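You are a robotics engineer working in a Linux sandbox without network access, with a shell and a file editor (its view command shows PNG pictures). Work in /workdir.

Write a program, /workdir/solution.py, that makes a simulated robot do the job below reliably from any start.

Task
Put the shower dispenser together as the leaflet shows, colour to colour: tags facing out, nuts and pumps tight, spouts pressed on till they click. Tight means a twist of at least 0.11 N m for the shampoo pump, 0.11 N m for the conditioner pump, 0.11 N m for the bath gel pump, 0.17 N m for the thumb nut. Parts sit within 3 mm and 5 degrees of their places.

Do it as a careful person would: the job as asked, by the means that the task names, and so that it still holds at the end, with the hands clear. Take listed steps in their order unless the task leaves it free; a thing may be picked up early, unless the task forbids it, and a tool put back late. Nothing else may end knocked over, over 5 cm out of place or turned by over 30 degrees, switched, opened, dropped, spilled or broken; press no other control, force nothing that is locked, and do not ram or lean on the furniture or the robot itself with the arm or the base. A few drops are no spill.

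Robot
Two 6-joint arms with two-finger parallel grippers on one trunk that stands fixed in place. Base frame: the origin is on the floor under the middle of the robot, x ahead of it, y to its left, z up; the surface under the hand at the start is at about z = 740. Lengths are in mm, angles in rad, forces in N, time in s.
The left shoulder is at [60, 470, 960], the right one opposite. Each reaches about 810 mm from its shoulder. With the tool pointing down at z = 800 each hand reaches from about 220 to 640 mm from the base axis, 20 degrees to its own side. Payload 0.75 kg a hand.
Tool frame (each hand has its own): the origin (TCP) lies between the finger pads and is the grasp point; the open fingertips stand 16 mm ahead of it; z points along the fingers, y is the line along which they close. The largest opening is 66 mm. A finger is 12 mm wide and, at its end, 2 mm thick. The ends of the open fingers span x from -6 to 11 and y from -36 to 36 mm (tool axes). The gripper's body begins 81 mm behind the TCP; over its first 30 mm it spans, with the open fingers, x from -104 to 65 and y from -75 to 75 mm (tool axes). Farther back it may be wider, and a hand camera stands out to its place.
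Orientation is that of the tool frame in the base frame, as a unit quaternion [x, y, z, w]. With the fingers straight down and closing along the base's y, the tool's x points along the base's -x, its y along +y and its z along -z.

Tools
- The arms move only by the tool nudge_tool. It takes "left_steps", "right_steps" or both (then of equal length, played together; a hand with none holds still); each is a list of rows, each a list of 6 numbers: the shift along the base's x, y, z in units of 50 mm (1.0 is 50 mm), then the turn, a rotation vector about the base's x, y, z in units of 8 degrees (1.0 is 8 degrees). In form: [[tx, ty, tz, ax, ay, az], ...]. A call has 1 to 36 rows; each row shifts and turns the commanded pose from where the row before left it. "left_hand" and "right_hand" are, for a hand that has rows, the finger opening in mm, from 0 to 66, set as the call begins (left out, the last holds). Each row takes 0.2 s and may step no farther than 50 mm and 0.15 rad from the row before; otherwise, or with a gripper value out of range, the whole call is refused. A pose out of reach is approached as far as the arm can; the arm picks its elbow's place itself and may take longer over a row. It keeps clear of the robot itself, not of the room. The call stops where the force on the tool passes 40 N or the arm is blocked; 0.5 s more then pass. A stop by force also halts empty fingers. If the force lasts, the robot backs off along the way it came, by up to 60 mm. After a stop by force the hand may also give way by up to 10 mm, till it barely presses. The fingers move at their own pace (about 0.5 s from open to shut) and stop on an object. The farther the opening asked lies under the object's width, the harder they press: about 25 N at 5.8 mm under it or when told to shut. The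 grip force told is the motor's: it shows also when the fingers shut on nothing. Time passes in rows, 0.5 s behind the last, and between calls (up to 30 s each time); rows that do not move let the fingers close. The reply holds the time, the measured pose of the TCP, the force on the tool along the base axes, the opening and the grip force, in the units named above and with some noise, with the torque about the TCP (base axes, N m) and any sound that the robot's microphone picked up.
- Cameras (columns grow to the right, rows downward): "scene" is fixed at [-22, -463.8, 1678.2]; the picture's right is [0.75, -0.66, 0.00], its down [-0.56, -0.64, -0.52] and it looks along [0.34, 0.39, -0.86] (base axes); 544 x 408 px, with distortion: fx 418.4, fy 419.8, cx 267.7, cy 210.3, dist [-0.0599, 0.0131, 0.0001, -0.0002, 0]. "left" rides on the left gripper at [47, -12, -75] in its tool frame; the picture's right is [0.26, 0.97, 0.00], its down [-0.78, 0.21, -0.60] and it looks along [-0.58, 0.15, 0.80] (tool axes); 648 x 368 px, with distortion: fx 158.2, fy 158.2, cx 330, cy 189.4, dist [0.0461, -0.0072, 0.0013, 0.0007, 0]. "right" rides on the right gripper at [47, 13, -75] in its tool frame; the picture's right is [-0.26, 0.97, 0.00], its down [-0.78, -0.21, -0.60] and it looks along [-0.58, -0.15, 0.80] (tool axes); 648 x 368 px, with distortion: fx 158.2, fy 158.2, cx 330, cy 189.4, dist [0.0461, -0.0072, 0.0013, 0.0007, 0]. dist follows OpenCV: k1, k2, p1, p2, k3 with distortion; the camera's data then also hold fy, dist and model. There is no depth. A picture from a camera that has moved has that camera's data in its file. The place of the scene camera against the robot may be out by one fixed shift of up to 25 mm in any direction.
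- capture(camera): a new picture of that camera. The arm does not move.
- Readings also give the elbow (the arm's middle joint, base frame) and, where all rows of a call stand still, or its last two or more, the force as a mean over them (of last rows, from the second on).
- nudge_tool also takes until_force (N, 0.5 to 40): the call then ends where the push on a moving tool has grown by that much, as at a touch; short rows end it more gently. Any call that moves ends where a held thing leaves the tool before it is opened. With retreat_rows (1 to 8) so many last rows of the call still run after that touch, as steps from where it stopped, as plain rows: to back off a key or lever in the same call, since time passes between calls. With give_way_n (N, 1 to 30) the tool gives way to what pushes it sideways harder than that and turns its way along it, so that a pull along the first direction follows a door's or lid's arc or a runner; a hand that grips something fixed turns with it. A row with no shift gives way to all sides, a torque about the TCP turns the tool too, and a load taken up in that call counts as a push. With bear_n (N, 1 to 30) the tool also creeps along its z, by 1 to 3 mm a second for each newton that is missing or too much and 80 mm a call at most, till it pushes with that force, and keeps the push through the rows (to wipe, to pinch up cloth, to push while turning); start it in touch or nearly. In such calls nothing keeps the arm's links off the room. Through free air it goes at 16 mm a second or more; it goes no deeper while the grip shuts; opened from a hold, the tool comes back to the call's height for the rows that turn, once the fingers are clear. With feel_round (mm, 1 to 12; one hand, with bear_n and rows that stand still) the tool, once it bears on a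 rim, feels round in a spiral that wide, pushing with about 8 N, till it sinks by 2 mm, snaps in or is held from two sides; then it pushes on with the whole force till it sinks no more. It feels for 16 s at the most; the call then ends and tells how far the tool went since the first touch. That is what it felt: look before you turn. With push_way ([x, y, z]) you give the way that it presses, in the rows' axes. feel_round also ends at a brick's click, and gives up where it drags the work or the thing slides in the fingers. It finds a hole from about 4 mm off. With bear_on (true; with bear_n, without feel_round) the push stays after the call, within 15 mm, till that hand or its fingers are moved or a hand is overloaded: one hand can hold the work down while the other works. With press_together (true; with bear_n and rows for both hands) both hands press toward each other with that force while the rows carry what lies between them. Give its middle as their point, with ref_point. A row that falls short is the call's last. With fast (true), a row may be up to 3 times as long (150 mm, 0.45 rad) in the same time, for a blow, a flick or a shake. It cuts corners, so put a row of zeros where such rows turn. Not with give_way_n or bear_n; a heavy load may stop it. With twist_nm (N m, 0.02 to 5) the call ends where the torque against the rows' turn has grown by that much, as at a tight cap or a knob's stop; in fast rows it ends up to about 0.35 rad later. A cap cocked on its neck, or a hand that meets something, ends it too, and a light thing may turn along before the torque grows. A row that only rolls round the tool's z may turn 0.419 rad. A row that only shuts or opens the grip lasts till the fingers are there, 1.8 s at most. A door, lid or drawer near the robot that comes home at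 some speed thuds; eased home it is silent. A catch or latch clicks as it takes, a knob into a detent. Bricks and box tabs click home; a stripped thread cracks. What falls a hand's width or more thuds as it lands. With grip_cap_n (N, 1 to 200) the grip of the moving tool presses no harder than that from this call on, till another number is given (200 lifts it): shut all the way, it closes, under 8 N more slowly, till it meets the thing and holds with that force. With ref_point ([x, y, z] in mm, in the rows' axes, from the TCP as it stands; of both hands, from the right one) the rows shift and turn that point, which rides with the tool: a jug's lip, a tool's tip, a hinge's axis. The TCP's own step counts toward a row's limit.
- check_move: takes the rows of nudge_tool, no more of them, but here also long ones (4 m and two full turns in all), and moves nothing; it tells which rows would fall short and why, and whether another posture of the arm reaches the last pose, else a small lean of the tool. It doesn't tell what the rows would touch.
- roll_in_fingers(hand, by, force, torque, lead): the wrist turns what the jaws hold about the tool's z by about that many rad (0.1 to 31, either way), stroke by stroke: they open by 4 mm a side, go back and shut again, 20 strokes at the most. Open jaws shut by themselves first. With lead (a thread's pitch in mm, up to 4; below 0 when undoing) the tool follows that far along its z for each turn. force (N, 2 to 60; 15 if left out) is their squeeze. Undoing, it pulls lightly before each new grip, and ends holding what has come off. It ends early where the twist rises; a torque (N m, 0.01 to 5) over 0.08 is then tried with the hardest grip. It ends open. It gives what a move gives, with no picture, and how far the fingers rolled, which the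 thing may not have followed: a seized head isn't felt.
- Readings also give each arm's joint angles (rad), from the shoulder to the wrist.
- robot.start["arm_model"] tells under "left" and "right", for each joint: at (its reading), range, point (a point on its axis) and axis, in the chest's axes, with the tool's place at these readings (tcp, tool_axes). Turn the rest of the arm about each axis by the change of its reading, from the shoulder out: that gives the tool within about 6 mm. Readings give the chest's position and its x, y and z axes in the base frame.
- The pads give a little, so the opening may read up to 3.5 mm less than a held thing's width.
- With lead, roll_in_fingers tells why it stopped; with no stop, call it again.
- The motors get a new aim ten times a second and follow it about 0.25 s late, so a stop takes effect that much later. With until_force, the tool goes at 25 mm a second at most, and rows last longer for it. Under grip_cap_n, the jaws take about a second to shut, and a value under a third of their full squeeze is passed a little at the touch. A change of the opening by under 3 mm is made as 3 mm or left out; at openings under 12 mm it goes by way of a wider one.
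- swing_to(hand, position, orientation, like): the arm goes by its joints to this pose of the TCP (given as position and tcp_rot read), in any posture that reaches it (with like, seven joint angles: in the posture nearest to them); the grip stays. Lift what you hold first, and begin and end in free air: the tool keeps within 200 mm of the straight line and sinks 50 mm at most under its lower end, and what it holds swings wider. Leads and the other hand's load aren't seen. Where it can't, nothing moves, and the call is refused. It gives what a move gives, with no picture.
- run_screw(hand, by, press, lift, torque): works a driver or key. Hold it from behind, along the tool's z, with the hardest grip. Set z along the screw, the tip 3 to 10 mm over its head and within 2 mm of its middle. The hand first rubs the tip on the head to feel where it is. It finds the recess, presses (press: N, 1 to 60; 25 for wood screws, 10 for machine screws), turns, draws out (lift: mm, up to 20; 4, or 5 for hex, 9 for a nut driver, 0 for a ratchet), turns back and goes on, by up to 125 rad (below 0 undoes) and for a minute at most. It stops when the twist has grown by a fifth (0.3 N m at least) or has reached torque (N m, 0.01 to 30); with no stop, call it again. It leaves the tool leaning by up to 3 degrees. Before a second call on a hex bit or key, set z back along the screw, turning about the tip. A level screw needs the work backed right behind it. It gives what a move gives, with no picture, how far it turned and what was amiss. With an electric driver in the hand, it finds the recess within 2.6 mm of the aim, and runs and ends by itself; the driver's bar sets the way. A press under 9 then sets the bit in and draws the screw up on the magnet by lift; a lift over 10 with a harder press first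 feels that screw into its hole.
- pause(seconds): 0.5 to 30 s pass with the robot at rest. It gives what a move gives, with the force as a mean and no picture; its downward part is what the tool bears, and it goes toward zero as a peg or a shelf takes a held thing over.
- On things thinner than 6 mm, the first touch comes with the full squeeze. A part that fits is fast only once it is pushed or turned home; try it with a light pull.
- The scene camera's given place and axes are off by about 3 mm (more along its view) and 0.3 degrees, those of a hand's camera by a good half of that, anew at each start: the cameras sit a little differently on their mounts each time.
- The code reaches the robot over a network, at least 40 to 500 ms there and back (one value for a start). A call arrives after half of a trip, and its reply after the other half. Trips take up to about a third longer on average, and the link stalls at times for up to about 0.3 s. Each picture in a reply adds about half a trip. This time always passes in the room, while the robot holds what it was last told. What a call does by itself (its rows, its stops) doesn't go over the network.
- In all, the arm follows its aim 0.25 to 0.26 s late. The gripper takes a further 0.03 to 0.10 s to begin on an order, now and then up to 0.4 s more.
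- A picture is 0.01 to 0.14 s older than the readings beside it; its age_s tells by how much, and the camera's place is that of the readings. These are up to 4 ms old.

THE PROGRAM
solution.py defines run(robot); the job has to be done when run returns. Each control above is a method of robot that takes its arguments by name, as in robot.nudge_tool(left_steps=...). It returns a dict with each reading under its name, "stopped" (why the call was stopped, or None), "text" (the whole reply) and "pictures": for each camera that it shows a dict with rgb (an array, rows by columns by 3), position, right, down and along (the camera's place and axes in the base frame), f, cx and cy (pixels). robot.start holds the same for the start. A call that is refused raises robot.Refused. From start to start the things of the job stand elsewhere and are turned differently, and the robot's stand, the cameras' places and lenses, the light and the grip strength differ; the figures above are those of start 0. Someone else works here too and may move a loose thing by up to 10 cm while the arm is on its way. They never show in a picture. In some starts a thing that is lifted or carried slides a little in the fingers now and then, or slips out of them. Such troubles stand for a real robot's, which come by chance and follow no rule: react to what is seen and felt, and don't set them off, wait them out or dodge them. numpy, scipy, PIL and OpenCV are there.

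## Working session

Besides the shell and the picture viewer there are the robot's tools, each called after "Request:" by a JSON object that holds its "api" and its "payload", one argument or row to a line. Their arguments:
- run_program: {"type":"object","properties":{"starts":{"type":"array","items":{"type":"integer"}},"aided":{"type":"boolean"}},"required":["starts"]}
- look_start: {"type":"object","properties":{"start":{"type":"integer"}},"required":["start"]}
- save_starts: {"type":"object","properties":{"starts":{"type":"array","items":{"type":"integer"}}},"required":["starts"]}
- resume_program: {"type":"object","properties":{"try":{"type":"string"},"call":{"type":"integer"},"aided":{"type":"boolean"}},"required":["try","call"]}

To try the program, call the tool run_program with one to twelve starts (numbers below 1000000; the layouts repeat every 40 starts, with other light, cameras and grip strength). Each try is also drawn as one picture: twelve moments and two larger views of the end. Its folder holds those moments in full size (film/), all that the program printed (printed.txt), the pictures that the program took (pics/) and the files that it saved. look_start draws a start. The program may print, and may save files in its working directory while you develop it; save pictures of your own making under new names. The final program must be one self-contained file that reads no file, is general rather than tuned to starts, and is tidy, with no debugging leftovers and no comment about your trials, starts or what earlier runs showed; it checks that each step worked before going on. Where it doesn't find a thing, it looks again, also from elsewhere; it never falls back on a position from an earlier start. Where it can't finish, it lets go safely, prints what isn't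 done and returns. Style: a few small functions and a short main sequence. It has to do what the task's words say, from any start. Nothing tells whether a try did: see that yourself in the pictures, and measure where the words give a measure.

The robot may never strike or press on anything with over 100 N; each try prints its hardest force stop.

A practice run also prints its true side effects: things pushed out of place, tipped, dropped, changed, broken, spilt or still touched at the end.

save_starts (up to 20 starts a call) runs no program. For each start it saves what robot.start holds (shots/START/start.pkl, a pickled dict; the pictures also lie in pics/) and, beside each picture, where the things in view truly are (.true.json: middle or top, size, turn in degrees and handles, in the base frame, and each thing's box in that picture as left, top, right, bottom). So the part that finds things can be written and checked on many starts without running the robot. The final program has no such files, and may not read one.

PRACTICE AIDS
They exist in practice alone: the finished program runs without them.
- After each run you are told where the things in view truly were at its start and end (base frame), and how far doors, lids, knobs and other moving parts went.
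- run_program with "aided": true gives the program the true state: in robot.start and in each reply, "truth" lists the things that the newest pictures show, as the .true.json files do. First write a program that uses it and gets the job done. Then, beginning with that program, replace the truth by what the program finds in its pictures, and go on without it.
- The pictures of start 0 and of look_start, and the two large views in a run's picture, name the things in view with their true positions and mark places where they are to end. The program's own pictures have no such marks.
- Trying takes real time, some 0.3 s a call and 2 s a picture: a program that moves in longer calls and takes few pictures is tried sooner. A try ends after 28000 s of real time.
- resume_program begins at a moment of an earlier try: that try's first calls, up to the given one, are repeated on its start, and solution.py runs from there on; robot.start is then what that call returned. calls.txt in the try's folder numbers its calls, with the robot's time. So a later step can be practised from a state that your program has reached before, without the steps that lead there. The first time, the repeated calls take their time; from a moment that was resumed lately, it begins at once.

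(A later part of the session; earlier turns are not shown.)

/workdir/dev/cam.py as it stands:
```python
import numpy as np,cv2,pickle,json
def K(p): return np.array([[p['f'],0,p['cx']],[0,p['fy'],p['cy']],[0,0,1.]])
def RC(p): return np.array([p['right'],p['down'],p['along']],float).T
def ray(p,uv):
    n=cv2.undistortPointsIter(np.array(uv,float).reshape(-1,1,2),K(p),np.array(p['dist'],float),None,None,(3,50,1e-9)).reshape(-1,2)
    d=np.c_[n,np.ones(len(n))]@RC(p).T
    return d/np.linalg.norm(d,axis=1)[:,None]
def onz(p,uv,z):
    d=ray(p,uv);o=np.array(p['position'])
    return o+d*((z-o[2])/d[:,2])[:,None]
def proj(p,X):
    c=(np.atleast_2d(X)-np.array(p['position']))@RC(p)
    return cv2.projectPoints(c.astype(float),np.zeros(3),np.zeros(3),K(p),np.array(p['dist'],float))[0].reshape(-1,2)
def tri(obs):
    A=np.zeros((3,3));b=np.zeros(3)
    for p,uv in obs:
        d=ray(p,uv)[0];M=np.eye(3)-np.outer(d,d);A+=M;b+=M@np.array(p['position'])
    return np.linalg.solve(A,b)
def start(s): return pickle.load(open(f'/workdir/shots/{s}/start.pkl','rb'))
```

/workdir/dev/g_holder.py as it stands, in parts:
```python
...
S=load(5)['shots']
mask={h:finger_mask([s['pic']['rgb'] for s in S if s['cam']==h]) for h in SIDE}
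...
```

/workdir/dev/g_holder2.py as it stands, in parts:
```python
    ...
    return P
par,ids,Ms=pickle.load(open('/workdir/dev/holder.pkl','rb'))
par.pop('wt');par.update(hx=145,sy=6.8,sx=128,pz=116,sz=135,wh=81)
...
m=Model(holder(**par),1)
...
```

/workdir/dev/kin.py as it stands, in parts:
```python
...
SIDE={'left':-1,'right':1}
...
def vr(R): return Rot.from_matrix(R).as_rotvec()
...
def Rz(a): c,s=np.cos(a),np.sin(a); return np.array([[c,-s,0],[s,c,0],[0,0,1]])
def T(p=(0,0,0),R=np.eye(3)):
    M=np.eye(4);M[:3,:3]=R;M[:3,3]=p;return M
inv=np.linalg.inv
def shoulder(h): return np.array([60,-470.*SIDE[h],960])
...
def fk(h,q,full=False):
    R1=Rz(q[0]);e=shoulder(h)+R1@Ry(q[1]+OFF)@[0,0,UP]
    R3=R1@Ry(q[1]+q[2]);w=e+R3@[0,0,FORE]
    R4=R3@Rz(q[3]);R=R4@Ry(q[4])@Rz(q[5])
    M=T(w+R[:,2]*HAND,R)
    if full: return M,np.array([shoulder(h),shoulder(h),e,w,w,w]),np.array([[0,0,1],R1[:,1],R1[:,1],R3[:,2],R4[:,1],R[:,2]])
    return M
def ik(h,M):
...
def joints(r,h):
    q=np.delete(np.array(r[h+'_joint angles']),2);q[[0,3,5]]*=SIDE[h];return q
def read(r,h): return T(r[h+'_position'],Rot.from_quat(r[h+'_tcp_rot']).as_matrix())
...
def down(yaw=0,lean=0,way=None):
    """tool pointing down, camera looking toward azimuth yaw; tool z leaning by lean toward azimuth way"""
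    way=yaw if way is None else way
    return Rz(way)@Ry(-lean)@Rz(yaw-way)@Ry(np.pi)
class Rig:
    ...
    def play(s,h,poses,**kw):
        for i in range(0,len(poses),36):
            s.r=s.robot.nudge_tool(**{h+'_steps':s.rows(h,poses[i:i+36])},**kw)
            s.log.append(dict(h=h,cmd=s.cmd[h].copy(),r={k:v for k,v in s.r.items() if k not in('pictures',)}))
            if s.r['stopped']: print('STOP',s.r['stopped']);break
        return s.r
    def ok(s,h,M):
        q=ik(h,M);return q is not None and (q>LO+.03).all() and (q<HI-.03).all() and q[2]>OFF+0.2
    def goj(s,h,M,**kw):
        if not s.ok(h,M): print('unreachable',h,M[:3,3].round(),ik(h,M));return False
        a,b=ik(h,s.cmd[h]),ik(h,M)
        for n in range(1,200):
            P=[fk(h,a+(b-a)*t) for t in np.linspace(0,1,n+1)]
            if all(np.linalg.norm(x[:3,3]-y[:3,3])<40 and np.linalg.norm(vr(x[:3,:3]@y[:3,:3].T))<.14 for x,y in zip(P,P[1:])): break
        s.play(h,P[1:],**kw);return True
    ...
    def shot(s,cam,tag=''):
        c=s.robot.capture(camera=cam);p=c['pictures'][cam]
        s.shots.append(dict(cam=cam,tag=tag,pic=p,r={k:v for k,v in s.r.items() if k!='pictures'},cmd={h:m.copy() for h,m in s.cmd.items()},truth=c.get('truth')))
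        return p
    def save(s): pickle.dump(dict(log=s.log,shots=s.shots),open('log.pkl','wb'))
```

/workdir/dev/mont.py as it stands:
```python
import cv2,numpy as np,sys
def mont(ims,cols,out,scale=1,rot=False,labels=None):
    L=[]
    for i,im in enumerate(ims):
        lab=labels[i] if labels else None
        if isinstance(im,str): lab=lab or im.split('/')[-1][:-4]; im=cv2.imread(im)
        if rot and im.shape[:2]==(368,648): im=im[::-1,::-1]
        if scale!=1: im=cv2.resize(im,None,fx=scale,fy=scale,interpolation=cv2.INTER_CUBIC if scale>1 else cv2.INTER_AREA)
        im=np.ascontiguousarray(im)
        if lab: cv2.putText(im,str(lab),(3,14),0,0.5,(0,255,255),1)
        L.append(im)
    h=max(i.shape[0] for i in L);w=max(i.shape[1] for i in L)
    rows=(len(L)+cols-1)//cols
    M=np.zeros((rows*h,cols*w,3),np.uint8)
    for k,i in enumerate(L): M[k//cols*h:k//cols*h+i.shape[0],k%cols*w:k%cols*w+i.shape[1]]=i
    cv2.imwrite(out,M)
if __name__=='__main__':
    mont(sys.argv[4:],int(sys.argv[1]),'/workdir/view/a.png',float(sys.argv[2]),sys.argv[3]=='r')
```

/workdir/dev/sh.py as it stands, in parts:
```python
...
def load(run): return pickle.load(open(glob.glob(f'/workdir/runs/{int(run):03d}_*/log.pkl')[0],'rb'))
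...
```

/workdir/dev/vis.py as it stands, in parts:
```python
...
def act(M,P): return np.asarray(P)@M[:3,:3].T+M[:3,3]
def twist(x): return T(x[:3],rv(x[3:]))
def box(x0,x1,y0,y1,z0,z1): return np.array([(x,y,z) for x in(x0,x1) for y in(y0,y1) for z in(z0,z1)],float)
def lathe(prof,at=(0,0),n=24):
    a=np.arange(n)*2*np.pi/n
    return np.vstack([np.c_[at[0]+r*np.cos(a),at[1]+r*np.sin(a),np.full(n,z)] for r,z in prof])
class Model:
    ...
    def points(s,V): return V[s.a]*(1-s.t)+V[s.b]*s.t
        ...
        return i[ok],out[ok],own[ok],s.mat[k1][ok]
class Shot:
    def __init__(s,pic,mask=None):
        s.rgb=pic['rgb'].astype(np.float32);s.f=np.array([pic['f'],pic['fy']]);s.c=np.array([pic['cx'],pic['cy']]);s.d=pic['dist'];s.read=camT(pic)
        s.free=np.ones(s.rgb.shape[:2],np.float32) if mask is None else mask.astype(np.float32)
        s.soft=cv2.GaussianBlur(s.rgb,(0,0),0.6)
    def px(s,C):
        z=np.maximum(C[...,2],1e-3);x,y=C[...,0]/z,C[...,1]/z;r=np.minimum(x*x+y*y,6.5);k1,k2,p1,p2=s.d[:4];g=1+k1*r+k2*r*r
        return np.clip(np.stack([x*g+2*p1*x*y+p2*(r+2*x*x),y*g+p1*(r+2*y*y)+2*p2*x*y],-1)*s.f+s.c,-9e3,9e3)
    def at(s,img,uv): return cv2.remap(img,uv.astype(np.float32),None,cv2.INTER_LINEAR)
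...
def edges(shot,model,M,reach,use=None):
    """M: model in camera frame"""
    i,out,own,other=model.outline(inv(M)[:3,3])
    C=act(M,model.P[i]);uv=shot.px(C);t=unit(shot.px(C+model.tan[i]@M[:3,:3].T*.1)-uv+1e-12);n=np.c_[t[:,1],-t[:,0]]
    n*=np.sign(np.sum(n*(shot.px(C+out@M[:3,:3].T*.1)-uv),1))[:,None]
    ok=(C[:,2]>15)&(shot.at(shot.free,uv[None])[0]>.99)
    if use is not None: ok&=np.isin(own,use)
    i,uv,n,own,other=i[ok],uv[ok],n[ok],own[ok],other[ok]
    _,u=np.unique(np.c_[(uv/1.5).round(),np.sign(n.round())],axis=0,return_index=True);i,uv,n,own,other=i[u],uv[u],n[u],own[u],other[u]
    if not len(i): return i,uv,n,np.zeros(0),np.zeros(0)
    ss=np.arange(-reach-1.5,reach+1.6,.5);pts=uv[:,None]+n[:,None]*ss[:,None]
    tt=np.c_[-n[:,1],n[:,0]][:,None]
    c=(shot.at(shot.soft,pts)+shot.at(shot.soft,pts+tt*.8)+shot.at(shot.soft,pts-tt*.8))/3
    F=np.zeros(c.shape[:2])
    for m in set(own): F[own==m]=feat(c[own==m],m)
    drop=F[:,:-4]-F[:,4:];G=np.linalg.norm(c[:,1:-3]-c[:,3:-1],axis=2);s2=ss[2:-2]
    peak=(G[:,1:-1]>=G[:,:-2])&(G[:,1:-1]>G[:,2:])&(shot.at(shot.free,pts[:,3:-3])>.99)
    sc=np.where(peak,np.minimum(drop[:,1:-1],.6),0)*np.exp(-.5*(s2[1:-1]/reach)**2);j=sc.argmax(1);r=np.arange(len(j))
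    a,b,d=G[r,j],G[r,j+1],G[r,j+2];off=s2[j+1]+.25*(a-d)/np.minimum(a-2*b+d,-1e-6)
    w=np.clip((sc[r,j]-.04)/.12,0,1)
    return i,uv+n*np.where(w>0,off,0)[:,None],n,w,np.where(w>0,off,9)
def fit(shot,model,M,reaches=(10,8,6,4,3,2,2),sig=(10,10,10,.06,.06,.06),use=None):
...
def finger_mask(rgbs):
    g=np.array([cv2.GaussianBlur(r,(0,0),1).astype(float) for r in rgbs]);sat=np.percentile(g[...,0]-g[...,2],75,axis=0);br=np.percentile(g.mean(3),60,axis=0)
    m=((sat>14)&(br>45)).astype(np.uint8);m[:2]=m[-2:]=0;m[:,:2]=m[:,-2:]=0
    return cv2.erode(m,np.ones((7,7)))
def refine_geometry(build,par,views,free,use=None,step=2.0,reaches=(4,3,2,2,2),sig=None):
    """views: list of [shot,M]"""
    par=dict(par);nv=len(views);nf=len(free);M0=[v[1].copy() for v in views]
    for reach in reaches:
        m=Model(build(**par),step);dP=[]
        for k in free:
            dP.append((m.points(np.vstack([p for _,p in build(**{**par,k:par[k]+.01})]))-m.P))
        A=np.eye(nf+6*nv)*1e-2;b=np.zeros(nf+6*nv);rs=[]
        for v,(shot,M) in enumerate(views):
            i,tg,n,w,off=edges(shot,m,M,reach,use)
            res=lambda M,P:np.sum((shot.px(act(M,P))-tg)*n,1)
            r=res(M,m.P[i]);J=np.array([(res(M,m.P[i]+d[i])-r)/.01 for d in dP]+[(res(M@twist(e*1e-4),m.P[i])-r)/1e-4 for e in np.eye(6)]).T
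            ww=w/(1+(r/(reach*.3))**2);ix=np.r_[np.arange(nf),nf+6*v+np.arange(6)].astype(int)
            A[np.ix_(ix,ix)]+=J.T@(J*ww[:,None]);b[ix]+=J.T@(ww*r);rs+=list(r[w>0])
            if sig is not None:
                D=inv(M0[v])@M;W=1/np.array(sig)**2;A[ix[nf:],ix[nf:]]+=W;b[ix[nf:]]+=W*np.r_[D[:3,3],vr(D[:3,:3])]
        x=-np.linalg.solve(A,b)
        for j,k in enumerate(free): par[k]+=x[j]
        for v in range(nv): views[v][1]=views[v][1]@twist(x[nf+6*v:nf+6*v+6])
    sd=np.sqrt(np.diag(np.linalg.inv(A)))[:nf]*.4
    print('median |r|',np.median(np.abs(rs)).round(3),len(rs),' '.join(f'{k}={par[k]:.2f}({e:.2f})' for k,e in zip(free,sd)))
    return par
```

View /workdir/view/a.png

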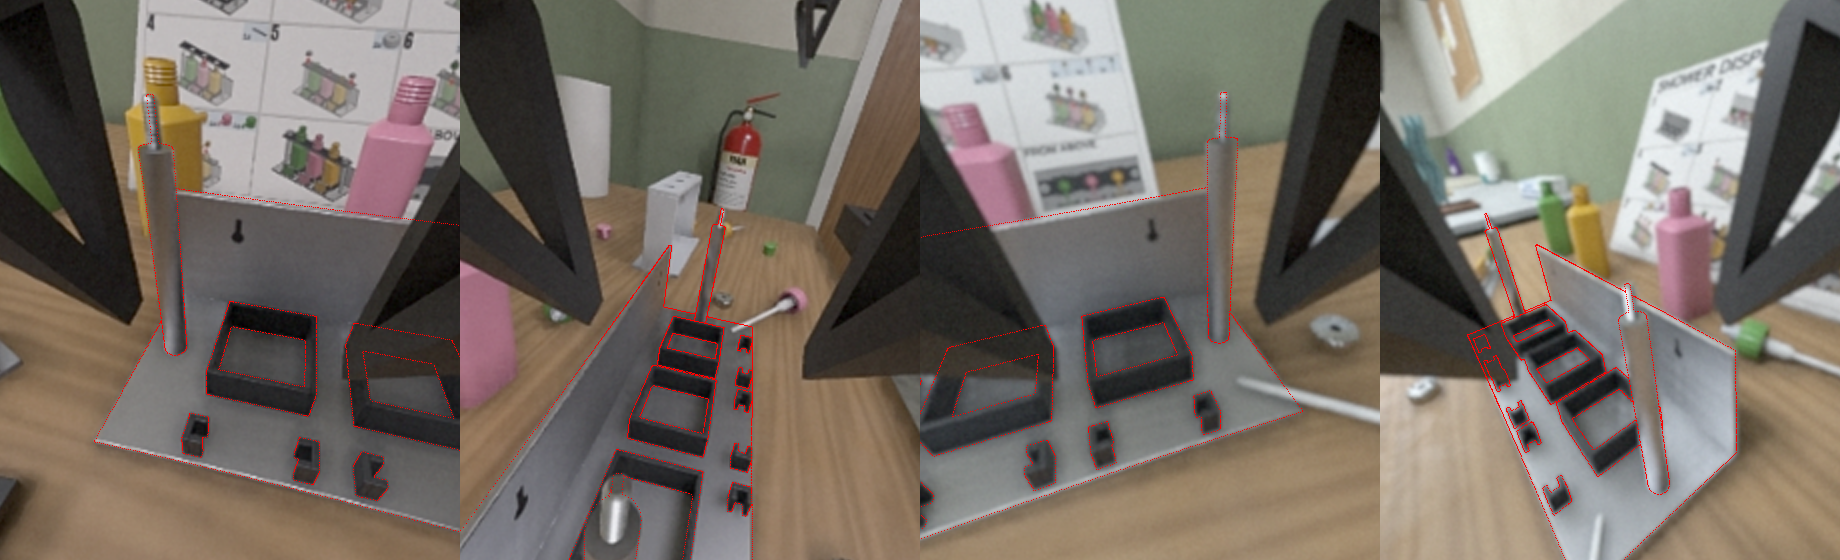

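```bash
cd /workdir/dev; python3 - <<'E'
s=open('vis.py').read()
s=s.replace("s.soft=cv2.GaussianBlur(s.rgb,(0,0),0.6)","s.soft=cv2.GaussianBlur(s.rgb,(0,0),0.6);s.lin=cv2.GaussianBlur((s.rgb/255)**GAM[0]*255,(0,0),0.6)")
s=s.replace("class Shot:","GAM=[2.2]\nclass Shot:")
s=s.replace("G=np.linalg.norm(c[:,1:-3]-c[:,3:-1],axis=2)","l=(shot.at(shot.lin,pts)+shot.at(shot.lin,pts+tt*.8)+shot.at(shot.lin,pts-tt*.8))/3;G=np.linalg.norm(l[:,1:-3]-l[:,3:-1]+l[:,:-4]-l[:,4:],axis=2)")
s=s.replace("dP.append((m.points(np.vstack([p for _,p in build(**{**par,k:par[k]+.01})]))-m.P))","dP.append((m.points(np.vstack([p for _,p in build(**{**par,k:par[k]+.01})]))-m.P))")
s=s.replace("""            ww=w/(1+(r/(reach*.3))**2);ix""","""            for j,k in enumerate(free):
                if k[0]=='_':
                    C=act(M,m.P[i]);xy=C[:,:2]/C[:,2:];r2=(xy**2).sum(1)
                    J[:,j]={'_f':np.sum(xy*n,1),'_cx':n[:,0],'_cy':n[:,1],'_k':np.sum(xy*n,1)*r2*.158}[k]
            ww=w/(1+(r/(reach*.3))**2);ix""")
s=s.replace("""        for v in range(nv): views[v][1]""","""        for j,k in enumerate(free):
            for sh,_ in views:
                if k=='_f': sh.f=sh.f+x[j]
                if k=='_cx': sh.c=sh.c+[x[j],0]
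                if k=='_cy': sh.c=sh.c+[0,x[j]]
                if k=='_k': sh.d=sh.d+np.array([x[j]*.001,0,0,0,0])
        for v in range(nv): views[v][1]""")
open('vis.py','w').write(s)
s=open('g_holder2.py').read()
s=s[:s.index('par,ids,Ms')].replace('sr,sz):','sr,sz,**_):')
open('g_h.py','w').write(s)
E
cat > g_holder3.py <<'E'
from g_h import *
import vis
for gam in (1,2.2):
  for h in SIDE:
    vis.GAM[0]=gam
    par,ids,Ms=pickle.load(open('/workdir/dev/holder2.pkl','rb'))
    par.update(_f=0,_cx=0,_cy=0,_k=0,pitch=76,sr=3)
    views=[[Shot(S[i]['pic'],mask[S[i]['cam']]),M] for i,M in zip(ids,Ms) if S[i]['cam']==h]
    print(gam,h);par=refine_geometry(holder,par,views,'_f _cx _cy _k yb yf wh hx pi po ph cy ci co cx0 cx1 cx2 ch sx sy pr pz'.split(),None,reaches=(3,2,2,1.5,1.5,1.5,1.5),step=1.5)
E
python3 g_holder3.py
```

```text
1 left
median |r| 0.135 11221 _f=-0.80(0.09) _cx=-0.16(0.06) _cy=-1.18(0.09) _k=-1.34(0.18) yb=55.62(0.04) yf=-54.02(0.03) wh=79.90(0.06) hx=146.27(0.03) pi=24.26(0.02) po=26.95(0.01) ph=21.00(0.04) cy=-44.94(0.02) ci=3.12(0.03) co=5.90(0.02) cx0=20.57(0.02) cx1=26.08(0.06) cx2=29.16(0.02) ch=14.99(0.05) sx=129.54(0.04) sy=6.61(0.03) pr=6.51(0.01) pz=115.97(0.09)
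1 right
median |r| 0.197 9635 _f=-0.11(0.16) _cx=-0.45(0.09) _cy=-0.25(0.15) _k=-1.04(0.23) yb=56.26(0.05) yf=-54.15(0.03) wh=80.05(0.10) hx=146.06(0.04) pi=24.35(0.02) po=26.78(0.01) ph=19.83(0.05) cy=-44.92(0.03) ci=3.10(0.03) co=5.81(0.02) cx0=20.76(0.03) cx1=26.43(0.07) cx2=28.90(0.03) ch=14.93(0.06) sx=129.31(0.05) sy=6.64(0.04) pr=6.36(0.02) pz=116.77(0.20)
2.2 left
median |r| 0.116 11072 _f=-0.45(0.09) _cx=-0.28(0.06) _cy=-0.93(0.09) _k=-0.88(0.19) yb=55.56(0.04) yf=-53.94(0.03) wh=79.89(0.06) hx=146.30(0.03) pi=24.11(0.02) po=27.13(0.01) ph=21.18(0.04) cy=-44.93(0.03) ci=3.03(0.03) co=6.00(0.02) cx0=20.42(0.02) cx1=25.88(0.06) cx2=29.29(0.02) ch=15.17(0.05) sx=129.55(0.04) sy=6.69(0.03) pr=6.58(0.01) pz=116.18(0.09)
2.2 right
median |r| 0.143 9441 _f=0.57(0.15) _cx=-0.66(0.09) _cy=0.13(0.14) _k=-0.15(0.23) yb=56.21(0.04) yf=-53.99(0.03) wh=80.23(0.10) hx=145.93(0.04) pi=24.00(0.02) po=27.15(0.01) ph=20.90(0.05) cy=-44.93(0.03) ci=2.97(0.03) co=6.07(0.02) cx0=20.47(0.03) cx1=25.99(0.08) cx2=29.26(0.03) ch=15.28(0.06) sx=129.63(0.04) sy=6.81(0.04) pr=6.56(0.02) pz=116.92(0.17)
```

```bash
cd /workdir; sed -i "s/s.c=np.array(\[pic\['cx'\],pic\['cy'\]\])/s.c=np.array([pic['cx'],pic['cy']])-.5/" dev/vis.py; cat > solution.py <<'E'
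import sys; sys.path.insert(0,'/workdir/dev')
from kin import *
D=np.radians
def run(robot):
    g=Rig(robot);t0=time.time();rng=np.random.default_rng(1)
    H=[t for t in robot.start['truth'] if 'holder' in t['name']][0];c=np.array([*H['centre'][:2],750.])
    for h in SIDE: g.goj(h,T([300,-560*SIDE[h],1080],down(0)))
    g.shot('scene')
    for h in SIDE:
        V=[]
        while len(V)<22:
            p=np.array([rng.uniform(220,540),-SIDE[h]*rng.uniform(-150,350),rng.uniform(925,1020)])
            d=c-p;lean=rng.choice([0,0,rng.uniform(0,.6),rng.uniform(.5,1.5)])
            r=p-shoulder(h)
            M=T(p,down(rng.uniform(-3.2,3.2),lean,np.arctan2(r[1],r[0])+rng.normal()*.6))
            l=M[:3,:3].T@d-[47,0,-75]
            if not g.ok(h,M) or l[2]<50 or not -.9<l[0]/l[2]<0 or abs(l[1]/l[2])>.5 or np.linalg.norm(l)>380: continue
            if min((M@[x,y,-81,1])[2] for x in(-104,65) for y in(-75,75))<930 or ik(h,M)[4]<.3: continue
            V.append(M)
        while V:
            q=ik(h,g.cmd[h]);M=V.pop(int(np.argmin([np.abs((ik(h,M)-q)*[2,2,2,1,1,1]).max() for M in V])))
            g.goj(h,M);g.play(h,[g.cmd[h]]);g.shot(h,'cal')
        g.goj(h,T([420,-520*SIDE[h],1000],down(0,-.3)))
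        for w in (66,56,46,33,24,12,5,0,66):
            g.play(h,[g.cmd[h]]*3,**{h+'_hand':w});g.shot(h,'finger');print(w,g.r[h+'_gripper_width'],g.r[h+'_grasp_force'],end='; ')
        g.goj(h,T([300,-560*SIDE[h],1080],down(0)))
    g.save();print(t0%10000,time.time()%10000)
E
```

```text
(no output)
```

Request:
{"api": "run_program", "payload": {
  "starts": [44,71,50],
  "aided": true
}}

```text
start 44: the program ran to its end; ended at 222 s after 176 calls; force stops 0; side effects: none; picture: runs/006_start44/film.png
truly, at the start (base frame, mm): dispenser holder middle [432.0, 88.0, 809.0], turned -91.0 degrees; shampoo refill middle [621.0, 317.0, 809.0], turned -97.0 degrees; shampoo tag middle [457.0, 495.0, 762.0], turned -104.0 degrees; conditioner refill middle [314.0, 86.0, 809.0], turned 107.0 degrees; conditioner tag middle [418.0, 344.0, 762.0], turned -104.0 degrees; bath gel refill middle [529.0, 469.0, 809.0], turned -180.0 degrees; bath gel tag middle [437.0, 419.0, 762.0], turned -104.0 degrees; lock plate middle [326.0, 403.0, 755.0], turned -90.0 degrees; shampoo pump middle [634.0, 112.0, 751.0], turned -61.0 degrees; shampoo spout middle [415.0, -359.0, 750.0], turned -119.0 degrees; conditioner pump middle [554.0, -25.0, 751.0], turned 173.0 degrees; conditioner spout middle [340.0, -339.0, 750.0], turned 137.0 degrees; bath gel pump middle [349.0, -232.0, 760.0], turned -98.0 degrees; bath gel spout middle [403.0, -254.0, 750.0], turned 25.0 degrees; thumb nut middle [434.0, -139.0, 746.0], turned -93.0 degrees; thumb nut middle [351.0, -95.0, 746.0], turned 170.0 degrees
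truly, at the end (base frame, mm): dispenser holder middle [432.0, 88.0, 809.0], turned -91.0 degrees; shampoo refill middle [621.0, 317.0, 809.0], turned -97.0 degrees; shampoo tag middle [457.0, 495.0, 762.0], turned -104.0 degrees; conditioner refill middle [314.0, 86.0, 809.0], turned 107.0 degrees; conditioner tag middle [418.0, 344.0, 762.0], turned -104.0 degrees; bath gel refill middle [529.0, 469.0, 809.0], turned -180.0 degrees; bath gel tag middle [437.0, 419.0, 762.0], turned -104.0 degrees; lock plate middle [326.0, 403.0, 755.0], turned -90.0 degrees; shampoo pump middle [634.0, 112.0, 751.0], turned -61.0 degrees; shampoo spout middle [415.0, -359.0, 750.0], turned -119.0 degrees; conditioner pump middle [554.0, -25.0, 751.0], turned 173.0 degrees; conditioner spout middle [340.0, -339.0, 750.0], turned 137.0 degrees; bath gel pump middle [349.0, -232.0, 760.0], turned -98.0 degrees; bath gel spout middle [403.0, -254.0, 750.0], turned 25.0 degrees; thumb nut middle [434.0, -139.0, 746.0], turned -93.0 degrees; thumb nut middle [351.0, -95.0, 746.0], turned 170.0 degrees
66 65.9 0.1; 56 56.1 0.0; 46 46.0 0.0; 33 33.0 0.1; 24 23.9 0.0; 12 12.0 0.1; 5 6.1 0.2; 0 0.0 20.6; 66 65.9 0.1; 66 65.9 0.1; 56 56.1 0.0; 46 46.0 0.1; 33 33.0 0.1; 24 23.9 0.1; 12 12.0 0.1; 5 6.1 0.0; 0 0.0 20.6; 66 65.9 0.0; 2154.8093869686127 2327.68479681015

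start 71: the program ran to its end; ended at 201 s after 176 calls; force stops 0; side effects: none; picture: runs/006_start71/film.png
truly, at the start (base frame, mm): dispenser holder middle [482.0, -2.0, 809.0], turned 7.0 degrees; shampoo refill middle [798.0, 383.0, 809.0], turned 52.0 degrees; shampoo tag middle [483.0, 349.0, 762.0], turned -89.0 degrees; conditioner refill middle [599.0, 142.0, 809.0], turned -53.0 degrees; conditioner tag middle [487.0, 193.0, 762.0], turned -89.0 degrees; bath gel refill middle [593.0, 291.0, 809.0], turned -159.0 degrees; bath gel tag middle [485.0, 271.0, 762.0], turned -89.0 degrees; lock plate middle [378.0, 320.0, 755.0], turned -81.0 degrees; shampoo pump middle [449.0, -403.0, 751.0], turned -129.0 degrees; shampoo spout middle [500.0, -172.0, 750.0], turned -123.0 degrees; conditioner pump middle [698.0, -251.0, 753.0], turned 140.0 degrees; conditioner spout middle [416.0, -293.0, 750.0], turned -86.0 degrees; bath gel pump middle [433.0, -102.0, 751.0], turned 87.0 degrees; bath gel spout middle [385.0, 141.0, 750.0], turned 107.0 degrees; thumb nut middle [383.0, -182.0, 746.0], turned 10.0 degrees; thumb nut middle [494.0, -281.0, 746.0], turned 149.0 degrees
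truly, at the end (base frame, mm): dispenser holder middle [482.0, -2.0, 809.0], turned 7.0 degrees; shampoo refill middle [798.0, 383.0, 809.0], turned 52.0 degrees; shampoo tag middle [483.0, 349.0, 762.0], turned -89.0 degrees; conditioner refill middle [599.0, 142.0, 809.0], turned -53.0 degrees; conditioner tag middle [487.0, 193.0, 762.0], turned -89.0 degrees; bath gel refill middle [593.0, 291.0, 809.0], turned -159.0 degrees; bath gel tag middle [485.0, 271.0, 762.0], turned -89.0 degrees; lock plate middle [378.0, 320.0, 755.0], turned -81.0 degrees; shampoo pump middle [449.0, -403.0, 751.0], turned -129.0 degrees; shampoo spout middle [500.0, -172.0, 750.0], turned -123.0 degrees; conditioner pump middle [698.0, -251.0, 753.0], turned 140.0 degrees; conditioner spout middle [416.0, -293.0, 750.0], turned -86.0 degrees; bath gel pump middle [433.0, -102.0, 751.0], turned 87.0 degrees; bath gel spout middle [385.0, 141.0, 750.0], turned 107.0 degrees; thumb nut middle [383.0, -182.0, 746.0], turned 10.0 degrees; plate rest middle [378.0, 320.0, 746.0], turned -81.0 degrees
66 66.0 0.1; 56 55.9 0.1; 46 46.1 0.1; 33 33.1 0.1; 24 24.0 0.0; 12 12.0 0.0; 5 6.0 0.1; 0 0.0 18.1; 66 66.0 0.2; 66 66.0 0.0; 56 55.9 0.0; 46 46.1 0.0; 33 33.1 0.1; 24 24.0 0.0; 12 12.0 0.0; 5 6.0 0.1; 0 0.0 18.0; 66 65.5 0.1; 2153.9373400211334 2317.282108068466

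start 50: the program ran to its end; ended at 265 s after 175 calls; force stops 0; side effects: none; picture: runs/006_start50/film.png
truly, at the start (base frame, mm): dispenser holder middle [383.0, 18.0, 809.0], turned -87.0 degrees; shampoo refill middle [473.0, 230.0, 809.0], turned 138.0 degrees; shampoo tag middle [389.0, 451.0, 762.0], turned -100.0 degrees; conditioner refill middle [466.0, 348.0, 809.0], turned 146.0 degrees; conditioner tag middle [361.0, 298.0, 762.0], turned -100.0 degrees; bath gel refill middle [646.0, 404.0, 809.0], turned -157.0 degrees; bath gel tag middle [375.0, 375.0, 762.0], turned -100.0 degrees; lock plate middle [268.0, 324.0, 755.0], turned -94.0 degrees; shampoo pump middle [510.0, 20.0, 751.0], turned -162.0 degrees; shampoo spout middle [490.0, -137.0, 750.0], turned 20.0 degrees; conditioner pump middle [593.0, 32.0, 751.0], turned -48.0 degrees; conditioner spout middle [244.0, -80.0, 750.0], turned 21.0 degrees; bath gel pump middle [429.0, -398.0, 751.0], turned 31.0 degrees; bath gel spout middle [568.0, -36.0, 750.0], turned -58.0 degrees; thumb nut middle [494.0, -34.0, 746.0], turned 157.0 degrees; thumb nut middle [356.0, -200.0, 746.0], turned 161.0 degrees
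truly, at the end (base frame, mm): dispenser holder middle [383.0, 18.0, 809.0], turned -87.0 degrees; shampoo refill middle [473.0, 230.0, 809.0], turned 138.0 degrees; shampoo tag middle [389.0, 451.0, 762.0], turned -100.0 degrees; conditioner refill middle [466.0, 348.0, 809.0], turned 146.0 degrees; conditioner tag middle [361.0, 298.0, 762.0], turned -100.0 degrees; bath gel refill middle [646.0, 404.0, 809.0], turned -157.0 degrees; bath gel tag middle [375.0, 375.0, 762.0], turned -100.0 degrees; lock plate middle [268.0, 324.0, 755.0], turned -94.0 degrees; shampoo pump middle [510.0, 20.0, 751.0], turned -162.0 degrees; shampoo spout middle [490.0, -137.0, 750.0], turned 20.0 degrees; conditioner pump middle [593.0, 32.0, 751.0], turned -48.0 degrees; conditioner spout middle [244.0, -80.0, 750.0], turned 21.0 degrees; bath gel pump middle [429.0, -398.0, 751.0], turned 31.0 degrees; bath gel spout middle [568.0, -36.0, 750.0], turned -58.0 degrees; thumb nut middle [494.0, -34.0, 746.0], turned 157.0 degrees; thumb nut middle [356.0, -200.0, 746.0], turned 161.0 degrees
66 66.0 0.0; 56 55.9 0.1; 46 46.0 0.0; 33 33.0 0.1; 24 23.9 0.2; 12 12.0 0.1; 5 6.0 0.1; 0 0.0 25.6; 66 66.0 0.1; 66 66.0 0.0; 56 55.9 0.0; 46 46.0 0.0; 33 33.0 0.0; 24 23.9 0.0; 12 12.0 0.1; 5 6.0 0.1; 0 0.0 25.7; 66 65.8 0.1; 2154.4285621643066 2359.116093635559
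```

```bash
cd /workdir/dev; cat > hm.py <<'E'
from vis import *
def holder(bt=4,yf=-54.8,yb=55.1,hx=146,wh=82.8,pitch=76,py=6,pi=24,po=27,ph=23.8,cy=-45.75,ci=3,co=6,cx0=20.5,cx1=26,cx2=29.1,ch=18,sx=129.6,sy=6,pr=6.5,pz=119.3,sr=3,sz=137,**_):
    P=[('steel',box(-hx,hx,yf,yb,bt-.3,bt)),('steel',box(-hx,hx,yb-2.5,yb,bt,wh))]
    for x in(-pitch,0,pitch):
        for s in(-1,1):
            P+=[('black',box(x-po,x+po,py+s*pi,py+s*po,bt,ph)),('black',box(x+s*pi,x+s*po,py-po,py+po,bt,ph)),('black',box(x+s*cx1,x+s*cx2,cy-co,cy+co,bt,ch))]
            P+=[('black',box(x+s*cx0,x+s*cx2,cy+t*ci,cy+t*co,bt,ch)) for t in(-1,1)]
    for s in(-1,1): P+=[('post',lathe([(pr,bt),(pr,pz)],(s*sx,sy),16)),('stud',lathe([(sr,pz),(sr,sz)],(s*sx,sy),12))]
    return P
def tpose(t): return T([*t['centre'][:2],740],Rz(np.radians(t['yaw'])))
E
cat > cal1.py <<'E'
from hm import *
from mont import mont
m=Model(holder());out={}
for st in (44,71,50):
    S=pickle.load(open(f'/workdir/runs/006_start{st}/log.pkl','rb'))['shots']
    H=tpose([t for t in S[0]['truth'] if 'holder' in t['name']][0])
    for h in SIDE:
        SS=[s for s in S if s['cam']==h and s['tag']=='cal']
        mask=finger_mask([s['pic']['rgb'] for s in pickle.load(open(f'/workdir/runs/005_start3/log.pkl','rb'))['shots'] if s['cam']==h]);L=[];line=''
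        for s in SS:
            sh=Shot(s['pic'],mask);best=None
            for d in ([0,0],[12,0],[-12,0],[0,12],[0,-12]):
                M,q,n,rms=fit(sh,m,inv(sh.read)@H@T([*d,0]),use=['black','steel','post'],reaches=(10,8,6,4,3,2,2,1.5))
                if best is None or q>best[1]: best=(M,q,n,rms)
                if q>.75: break
            M,q,n,rms=best;line+=f'{q:.2f}/{n}/{rms:.2f} '
            if q>.6 and n>200:
                i,tg,nn,w,off=edges(sh,m,M,1.5,['black','steel','post']);k=(w>.3)&(abs(off)<1)
                L.append(dict(read=read(s['r'],h),cam=sh.read,M=M,P=m.P[i[k]],tg=tg[k],n=nn[k],cmd=s['cmd'][h],q=joints(s['r'],h)))
        print(st,h,line);out[st,h]=(H,L)
pickle.dump(out,open('cal.pkl','wb'))
E
time python3 cal1.py
cat > cal2.py <<'E'
from hm import *
from scipy.optimize import least_squares
from cam import start
np.set_printoptions(precision=2,suppress=True,linewidth=170)
out=pickle.load(open('cal.pkl','rb'));sh=Shot(start(0)['pictures']['left'])
def grav(h,q):
    M,P,A=fk(h,q,True);com=[(P[1]+P[2])/2,(P[2]+P[3])/2,P[3]+M[:3,2]*90];ms=[.8,.7,.9];tau=np.zeros(6)
    for j in range(6):
        for k in range(3):
            if k>=[0,0,1,2,2,3][j]: tau[j]+=A[j]@np.cross(com[k]-P[j],[0,0,-9.81*ms[k]])/1000
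    return tau
for (st,h),(H,L) in out.items():
    for l in L:
        l['qq']=ik(h,l['read']);l['tau']=grav(h,l['qq']);l['lag']=ik(h,l['cmd'])-l['qq']
    print(st,h,len(L),'raw rot err',np.mean([np.degrees(np.linalg.norm(vr((H@inv(l['M'])@inv(l['cam']))[:3,:3]))) for l in L]).round(2))
    for name,groups in [('off',[0,1,2]),('comp',[0,1,2,3]),('comp+sign',[0,1,2,3,4]),('comp+lag',[0,1,2,3,5]),('comp+base',[0,1,2,3,6]),('all',[0,1,2,3,4,5,6,7])]:
        def unpack(x):
            X=np.zeros((8,6));X[groups]=x.reshape(-1,6);return X
        def pred(X,l):
            q=l['qq'];dq=np.radians(X[0]+X[3]*l['tau']+X[4]*np.tanh(l['tau']/.05)+X[5]*np.tanh(l['lag']/.004))
            C=T([400,0,740])@twist(X[6]*[1,1,1,.0175,.0175,.0175])@T([-400,0,-740])@fk(h,q+dq)@inv(l['read'])@l['cam']@twist(X[1]*[1,1,1,.00175,.00175,.00175])
            M=inv(C)@H@twist(X[2]*[1,1,1,0,0,.0175]);M[:3,3]/=1+X[7,0]*.01
            return M
        def res(x):
            X=unpack(x);r=[]
            for l in L:
                P=l['P'][::12];r.append(np.sum((sh.px(act(pred(X,l),P))-sh.px(act(l['M'],P)))*l['n'][::12],1))
            return np.r_[np.concatenate(r),x*.3]
        s=least_squares(res,np.zeros(6*len(groups)),method='lm',max_nfev=200);X=unpack(s.x)
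        E=[inv(l['M']@inv(pred(X,l))) for l in L]
        print('  ',name,'px',np.sqrt(np.mean(s.fun[:-len(s.x)]**2)).round(3),'mm',np.sqrt(np.mean([np.sum((act(e,[0,0,100])-[0,0,100])**2) for e in E])).round(2),'deg',np.degrees(np.sqrt(np.mean([np.sum(vr(e[:3,:3])**2) for e in E]))).round(2), *([X[0],X[1],X[2,:3],X[3]] if name=='comp' else []))
    print(X)
E
time python3 cal2.py
```

```text
44 left 0.93/703/0.31 0.92/892/0.22 0.86/693/0.32 0.94/942/0.20 0.97/915/0.22 0.97/1021/0.22 0.96/1100/0.22 0.92/788/0.28 0.96/901/0.26 0.94/840/0.26 0.87/650/0.28 0.83/819/0.29 0.92/996/0.30 0.87/790/0.32 0.91/1109/0.26 0.88/834/0.29 0.92/626/0.31 0.87/814/0.26 0.92/739/0.19 0.94/667/0.26 0.94/739/0.26 0.93/795/0.27 
44 right 0.91/815/0.24 0.96/820/0.23 0.93/825/0.27 0.93/1021/0.23 0.96/854/0.31 0.93/717/0.29 0.90/1038/0.21 0.94/1128/0.28 0.92/792/0.27 0.95/874/0.22 0.96/858/0.23 0.94/559/0.21 0.93/512/0.24 0.91/930/0.25 0.87/760/0.27 0.94/999/0.23 0.95/1152/0.24 0.94/1038/0.23 0.96/634/0.25 0.98/1112/0.21 0.90/1077/0.28 0.95/1013/0.27 
71 left 0.79/502/0.29 0.75/1124/0.32 0.71/844/0.25 0.79/479/0.25 0.78/437/0.30 0.71/461/0.26 0.84/974/0.27 0.79/846/0.27 0.69/654/0.24 0.82/760/0.26 0.73/678/0.36 0.92/700/0.28 0.85/1043/0.32 0.88/707/0.40 0.77/690/0.21 0.93/799/0.34 0.89/1269/0.30 0.95/794/0.32 0.93/1004/0.35 0.97/835/0.31 0.84/977/0.26 0.86/830/0.38 
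71 right 0.79/943/0.37 0.90/864/0.40 0.75/839/0.39 0.85/936/0.43 0.85/729/0.37 0.77/1139/0.33 0.86/980/0.35 0.89/784/0.37 0.84/1106/0.37 0.85/688/0.41 0.84/736/0.39 0.91/980/0.33 0.88/918/0.36 0.83/849/0.41 0.81/594/0.42 0.81/653/0.39 0.88/769/0.35 0.75/710/0.35 0.83/798/0.37 0.90/1142/0.39 0.84/511/0.42 0.87/719/0.37 
50 left 0.90/1184/0.25 0.91/611/0.31 0.93/1140/0.25 0.94/1197/0.26 0.92/1126/0.23 0.93/923/0.23 0.93/958/0.23 0.93/906/0.26 0.91/1064/0.29 0.81/891/0.29 0.87/717/0.35 0.83/1079/0.29 0.93/924/0.29 0.91/818/0.31 0.95/1140/0.22 0.94/943/0.21 0.95/994/0.25 0.98/858/0.25 0.91/795/0.28 0.90/891/0.28 0.94/1029/0.23 0.92/1089/0.30 
50 right 0.89/962/0.31 0.86/1095/0.31 0.88/1063/0.31 0.89/966/0.33 0.89/961/0.30 0.87/1048/0.31 0.83/1346/0.38 0.88/1224/0.29 0.88/827/0.31 0.89/816/0.32 0.91/876/0.30 0.92/631/0.27 0.95/953/0.27 0.92/871/0.28 0.94/754/0.32 0.95/828/0.25 0.87/956/0.27 0.95/764/0.27 0.93/1074/0.29 0.94/789/0.30 0.91/721/0.25 0.94/799/0.29 
44 left 22 raw rot err 2.43
   off px 0.337 mm 2.7 deg 0.59
   comp px 0.262 mm 2.51 deg 0.56 [ 0.14  1.35 -1.89 -1.22 -1.18 -1.19] [ 1.86 -3.92  3.76  1.07 -0.03 -0.38] [ 5.67  5.73 -6.66] [ 0.   -0.12  0.43  0.09  0.39  0.  ]
   comp+sign px 0.24 mm 2.33 deg 0.52
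   comp+lag px 0.224 mm 2.32 deg 0.5
   comp+base px 0.22 mm 1.79 deg 0.39
   all px 0.151 mm 1.37 deg 0.32
[[ 0.24  0.08 -0.89 -1.29 -0.91 -1.13]
 [ 1.12 -2.39  2.59  0.59  0.3  -0.1 ]
 [ 1.16  1.03 -0.17  0.    0.    1.  ]
 [ 0.   -0.03  0.51 -0.34 -0.46  0.  ]
 [ 0.    0.08 -0.89  0.06  0.08  0.  ]
 [ 0.01  0.01  0.01  0.06  0.05  0.02]
 [-1.01  1.17  0.17 -0.02  0.3   1.21]
 [-0.91  0.    0.    0.    0.    0.  ]]
44 right 22 raw rot err 2.88
   off px 0.31 mm 2.04 deg 0.37
   comp px 0.275 mm 1.68 deg 0.3 [-0.84  0.88 -1.12  2.87 -0.88 -2.53] [-1.66 -3.09  0.32  0.61  1.16  0.36] [-4.3   2.67 -0.56] [ 0.   -0.08  0.24  0.4  -0.13  0.  ]
   comp+sign px 0.269 mm 1.64 deg 0.31
   comp+lag px 0.254 mm 1.57 deg 0.3
   comp+base px 0.254 mm 1.4 deg 0.29
   all px 0.175 mm 1.17 deg 0.25
[[-0.82  0.68 -0.35  2.84 -1.05 -2.54]
 [-1.3  -2.12  0.08  0.76  0.32 -0.03]
 [-0.45  0.22 -2.23  0.    0.    0.08]
 [ 0.   -0.04  0.1   0.21  0.06  0.  ]
 [ 0.    0.68 -0.35 -0.01  0.01  0.  ]
 [ 0.05  0.01  0.01  0.04 -0.16  0.02]
 [-0.23 -0.45  2.23  0.51 -0.44  0.02]
 [-1.4   0.    0.    0.    0.    0.  ]]
71 left 22 raw rot err 3.76
   off px 0.427 mm 2.41 deg 0.45
   comp px 0.331 mm 2.27 deg 0.43 [-0.94  1.5   0.34  3.15  0.81  0.16] [ 1.68 -2.02  0.32 -1.1  -1.21 -0.79] [ 0.57 -0.72 -1.01] [ 0.   -0.09 -0.31  0.25  1.13  0.  ]
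   comp+sign px 0.33 mm 2.26 deg 0.43
   comp+lag px 0.319 mm 2.25 deg 0.43
   comp+base px 0.321 mm 2.11 deg 0.41
   all px 0.304 mm 2.06 deg 0.41
[[-0.9   0.79  0.03  3.16  0.89  0.12]
 [ 1.36 -1.57 -0.51 -1.45 -0.77 -0.36]
 [ 0.03  0.07 -0.34  0.    0.    0.19]
 [ 0.   -0.08 -0.26  0.32  1.    0.  ]
 [ 0.    0.79  0.03 -0.06 -0.02  0.  ]
 [ 0.01 -0.   -0.01 -0.03 -0.04  0.04]
 [-0.02 -0.07  0.34  0.01 -0.   -0.29]
 [-0.5   0.    0.    0.    0.    0.  ]]
71 right 22 raw rot err 2.56
   off px 0.278 mm 2.89 deg 0.58
   comp px 0.273 mm 2.83 deg 0.56 [-0.64  0.09 -0.43  1.53  0.86 -3.4 ] [-0.57  0.13 -0.54 -0.52  0.14 -0.21] [1.98 1.76 4.03] [ 0.   -0.04  0.03 -0.03  0.08  0.  ]
   comp+sign px 0.262 mm 2.78 deg 0.55
   comp+lag px 0.244 mm 2.65 deg 0.55
   comp+base px 0.236 mm 2.57 deg 0.54
   all px 0.177 mm 2.25 deg 0.5
[[-0.64 -0.2  -0.06  1.49  0.89 -3.38]
 [-0.32  0.33 -0.82 -1.07 -0.24 -0.58]
 [-0.42 -0.35  1.69  0.    0.    0.38]
 [ 0.    0.03  0.04  0.6  -0.03  0.  ]
 [ 0.   -0.2  -0.06 -0.07  0.02  0.  ]
 [ 0.04 -0.02 -0.    0.04 -0.03  0.08]
 [ 0.38  0.4  -1.69  0.44  0.07  0.2 ]
 [-0.93  0.    0.    0.    0.    0.  ]]
50 left 22 raw rot err 3.81
   off px 0.289 mm 2.2 deg 0.51
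   comp px 0.235 mm 2.15 deg 0.53 [ 0.67  0.74  0.47 -2.08 -0.69 -1.93] [-0.78 -2.26  2.83 -0.17  0.69  0.56] [ 3.08  1.91 -3.86] [ 0.   -0.07 -0.15  0.01  0.66  0.  ]
   comp+sign px 0.228 mm 2.14 deg 0.52
   comp+lag px 0.204 mm 1.89 deg 0.47
   comp+base px 0.201 mm 1.79 deg 0.44
   all px 0.137 mm 1.55 deg 0.39
[[ 0.7   0.2   0.07 -2.13 -0.44 -1.91]
 [-1.17 -0.82  1.74 -0.42  0.91  0.48]
 [-0.11 -0.15 -0.98  0.    0.   -0.09]
 [ 0.   -0.01 -0.02 -0.22  0.18  0.  ]
 [ 0.    0.2   0.07  0.02 -0.02  0.  ]
 [-0.   -0.01 -0.01  0.03  0.02  0.01]
 [ 0.15 -0.1   0.98 -0.35 -0.1   0.07]
 [-1.    0.    0.    0.    0.    0.  ]]
50 right 22 raw rot err 1.65
   off px 0.235 mm 1.96 deg 0.39
   comp px 0.204 mm 1.95 deg 0.41 [-0.14  0.95  0.23 -0.72  0.62 -0.09] [-0.17 -2.51 -1.11 -1.12  0.82  0.5 ] [-1.04  0.67 -0.51] [ 0.   -0.08 -0.06 -0.31 -0.04  0.  ]
   comp+sign px 0.193 mm 1.89 deg 0.4
   comp+lag px 0.202 mm 1.93 deg 0.4
   comp+base px 0.181 mm 1.63 deg 0.34
   all px 0.123 mm 1.29 deg 0.3
[[-0.18  0.15  0.14 -0.65  1.   -0.12]
 [ 0.77 -2.05  0.13 -0.34  0.07 -0.04]
 [ 1.03 -0.86  0.78  0.    0.   -0.65]
 [ 0.   -0.01 -0.05  0.07  0.25  0.  ]
 [ 0.    0.15  0.14  0.02 -0.02  0.  ]
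 [-0.04 -0.01 -0.02 -0.01  0.   -0.05]
 [ 0.81  1.08 -0.78  0.12 -0.17  0.07]
 [-1.22  0.    0.    0.    0.    0.  ]]
real	0m35.565s
user	1m5.749s
sys	0m2.158s

real	0m24.006s
user	0m24.122s
sys	0m0.060s
```

```bash
cd /workdir/dev; sed -i 's/^def holder(.*/def holder(bt=6,yf=-54.2,yb=54.4,hx=144.2,wh=83.8,pitch=75,py=6,pi=23.7,po=26.7,ph=25.6,cy=-45,ci=3,co=6,cx0=20.2,cx1=25.6,cx2=28.7,ch=20,sx=128,sy=6,pr=6.5,pz=120,sr=3,sz=138,**_):/' hm.py
cat > lag.py <<'E'
from hm import *
from mont import mont
np.set_printoptions(precision=1,suppress=True,linewidth=170)
def grav(h,q):
    M,P,A=fk(h,q,True);com=[(P[1]+P[2])/2,(P[2]+P[3])/2,P[3]+M[:3,2]*90];ms=[.8,.7,.9];tau=np.zeros(6)
    for j in range(6):
        for k in range(3):
            if k>=[0,0,1,2,2,3][j]: tau[j]+=A[j]@np.cross(com[k]-P[j],[0,0,-9.81*ms[k]])/1000
    return tau
tiles=[]
for st in (44,71,50):
  log=pickle.load(open(f'/workdir/runs/006_start{st}/log.pkl','rb'))['log']
  for j in range(6):
    im=np.full((240,280,3),255,np.uint8);cv2.line(im,(0,120),(280,120),(0,0,0));cv2.rectangle(im,(0,0),(279,239),(0,0,0))
    for y in range(-30,31,10): cv2.line(im,(0,120-y*4),(8,120-y*4),(0,0,0))
    for h in SIDE:
        L=[l for l in log if l['h']==h]
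        for a,b in zip(L,L[1:]):
            if np.allclose(a['cmd'],b['cmd']):
                q=ik(h,read(b['r'],h));lag=(ik(h,b['cmd'])-q)*1000;t=grav(h,q)
                x=[q[0]*100+140,t[1]*25,t[2]*50,t[3]*150+140,t[4]*150+140,q[5]*40+140][j]
                cv2.circle(im,(int(x),int(120-lag[j]*4)),2,(255,0,0) if h=='left' else (0,0,255),-1)
    tiles.append(im)
mont(tiles,6,'/workdir/view/a.png')
S=pickle.load(open(f'/workdir/runs/006_start50/log.pkl','rb'))['shots']
F=[s for s in S if s['tag']=='finger' and s['cam']=='right']
mont([(255*(F[i]['pic']['rgb'][...,::-1]/255)**.7).astype(np.uint8) for i in(0,3,5,7)],2,'/workdir/view/b.png',1.4)
E
python3 lag.py
```

```text
(no output)
```

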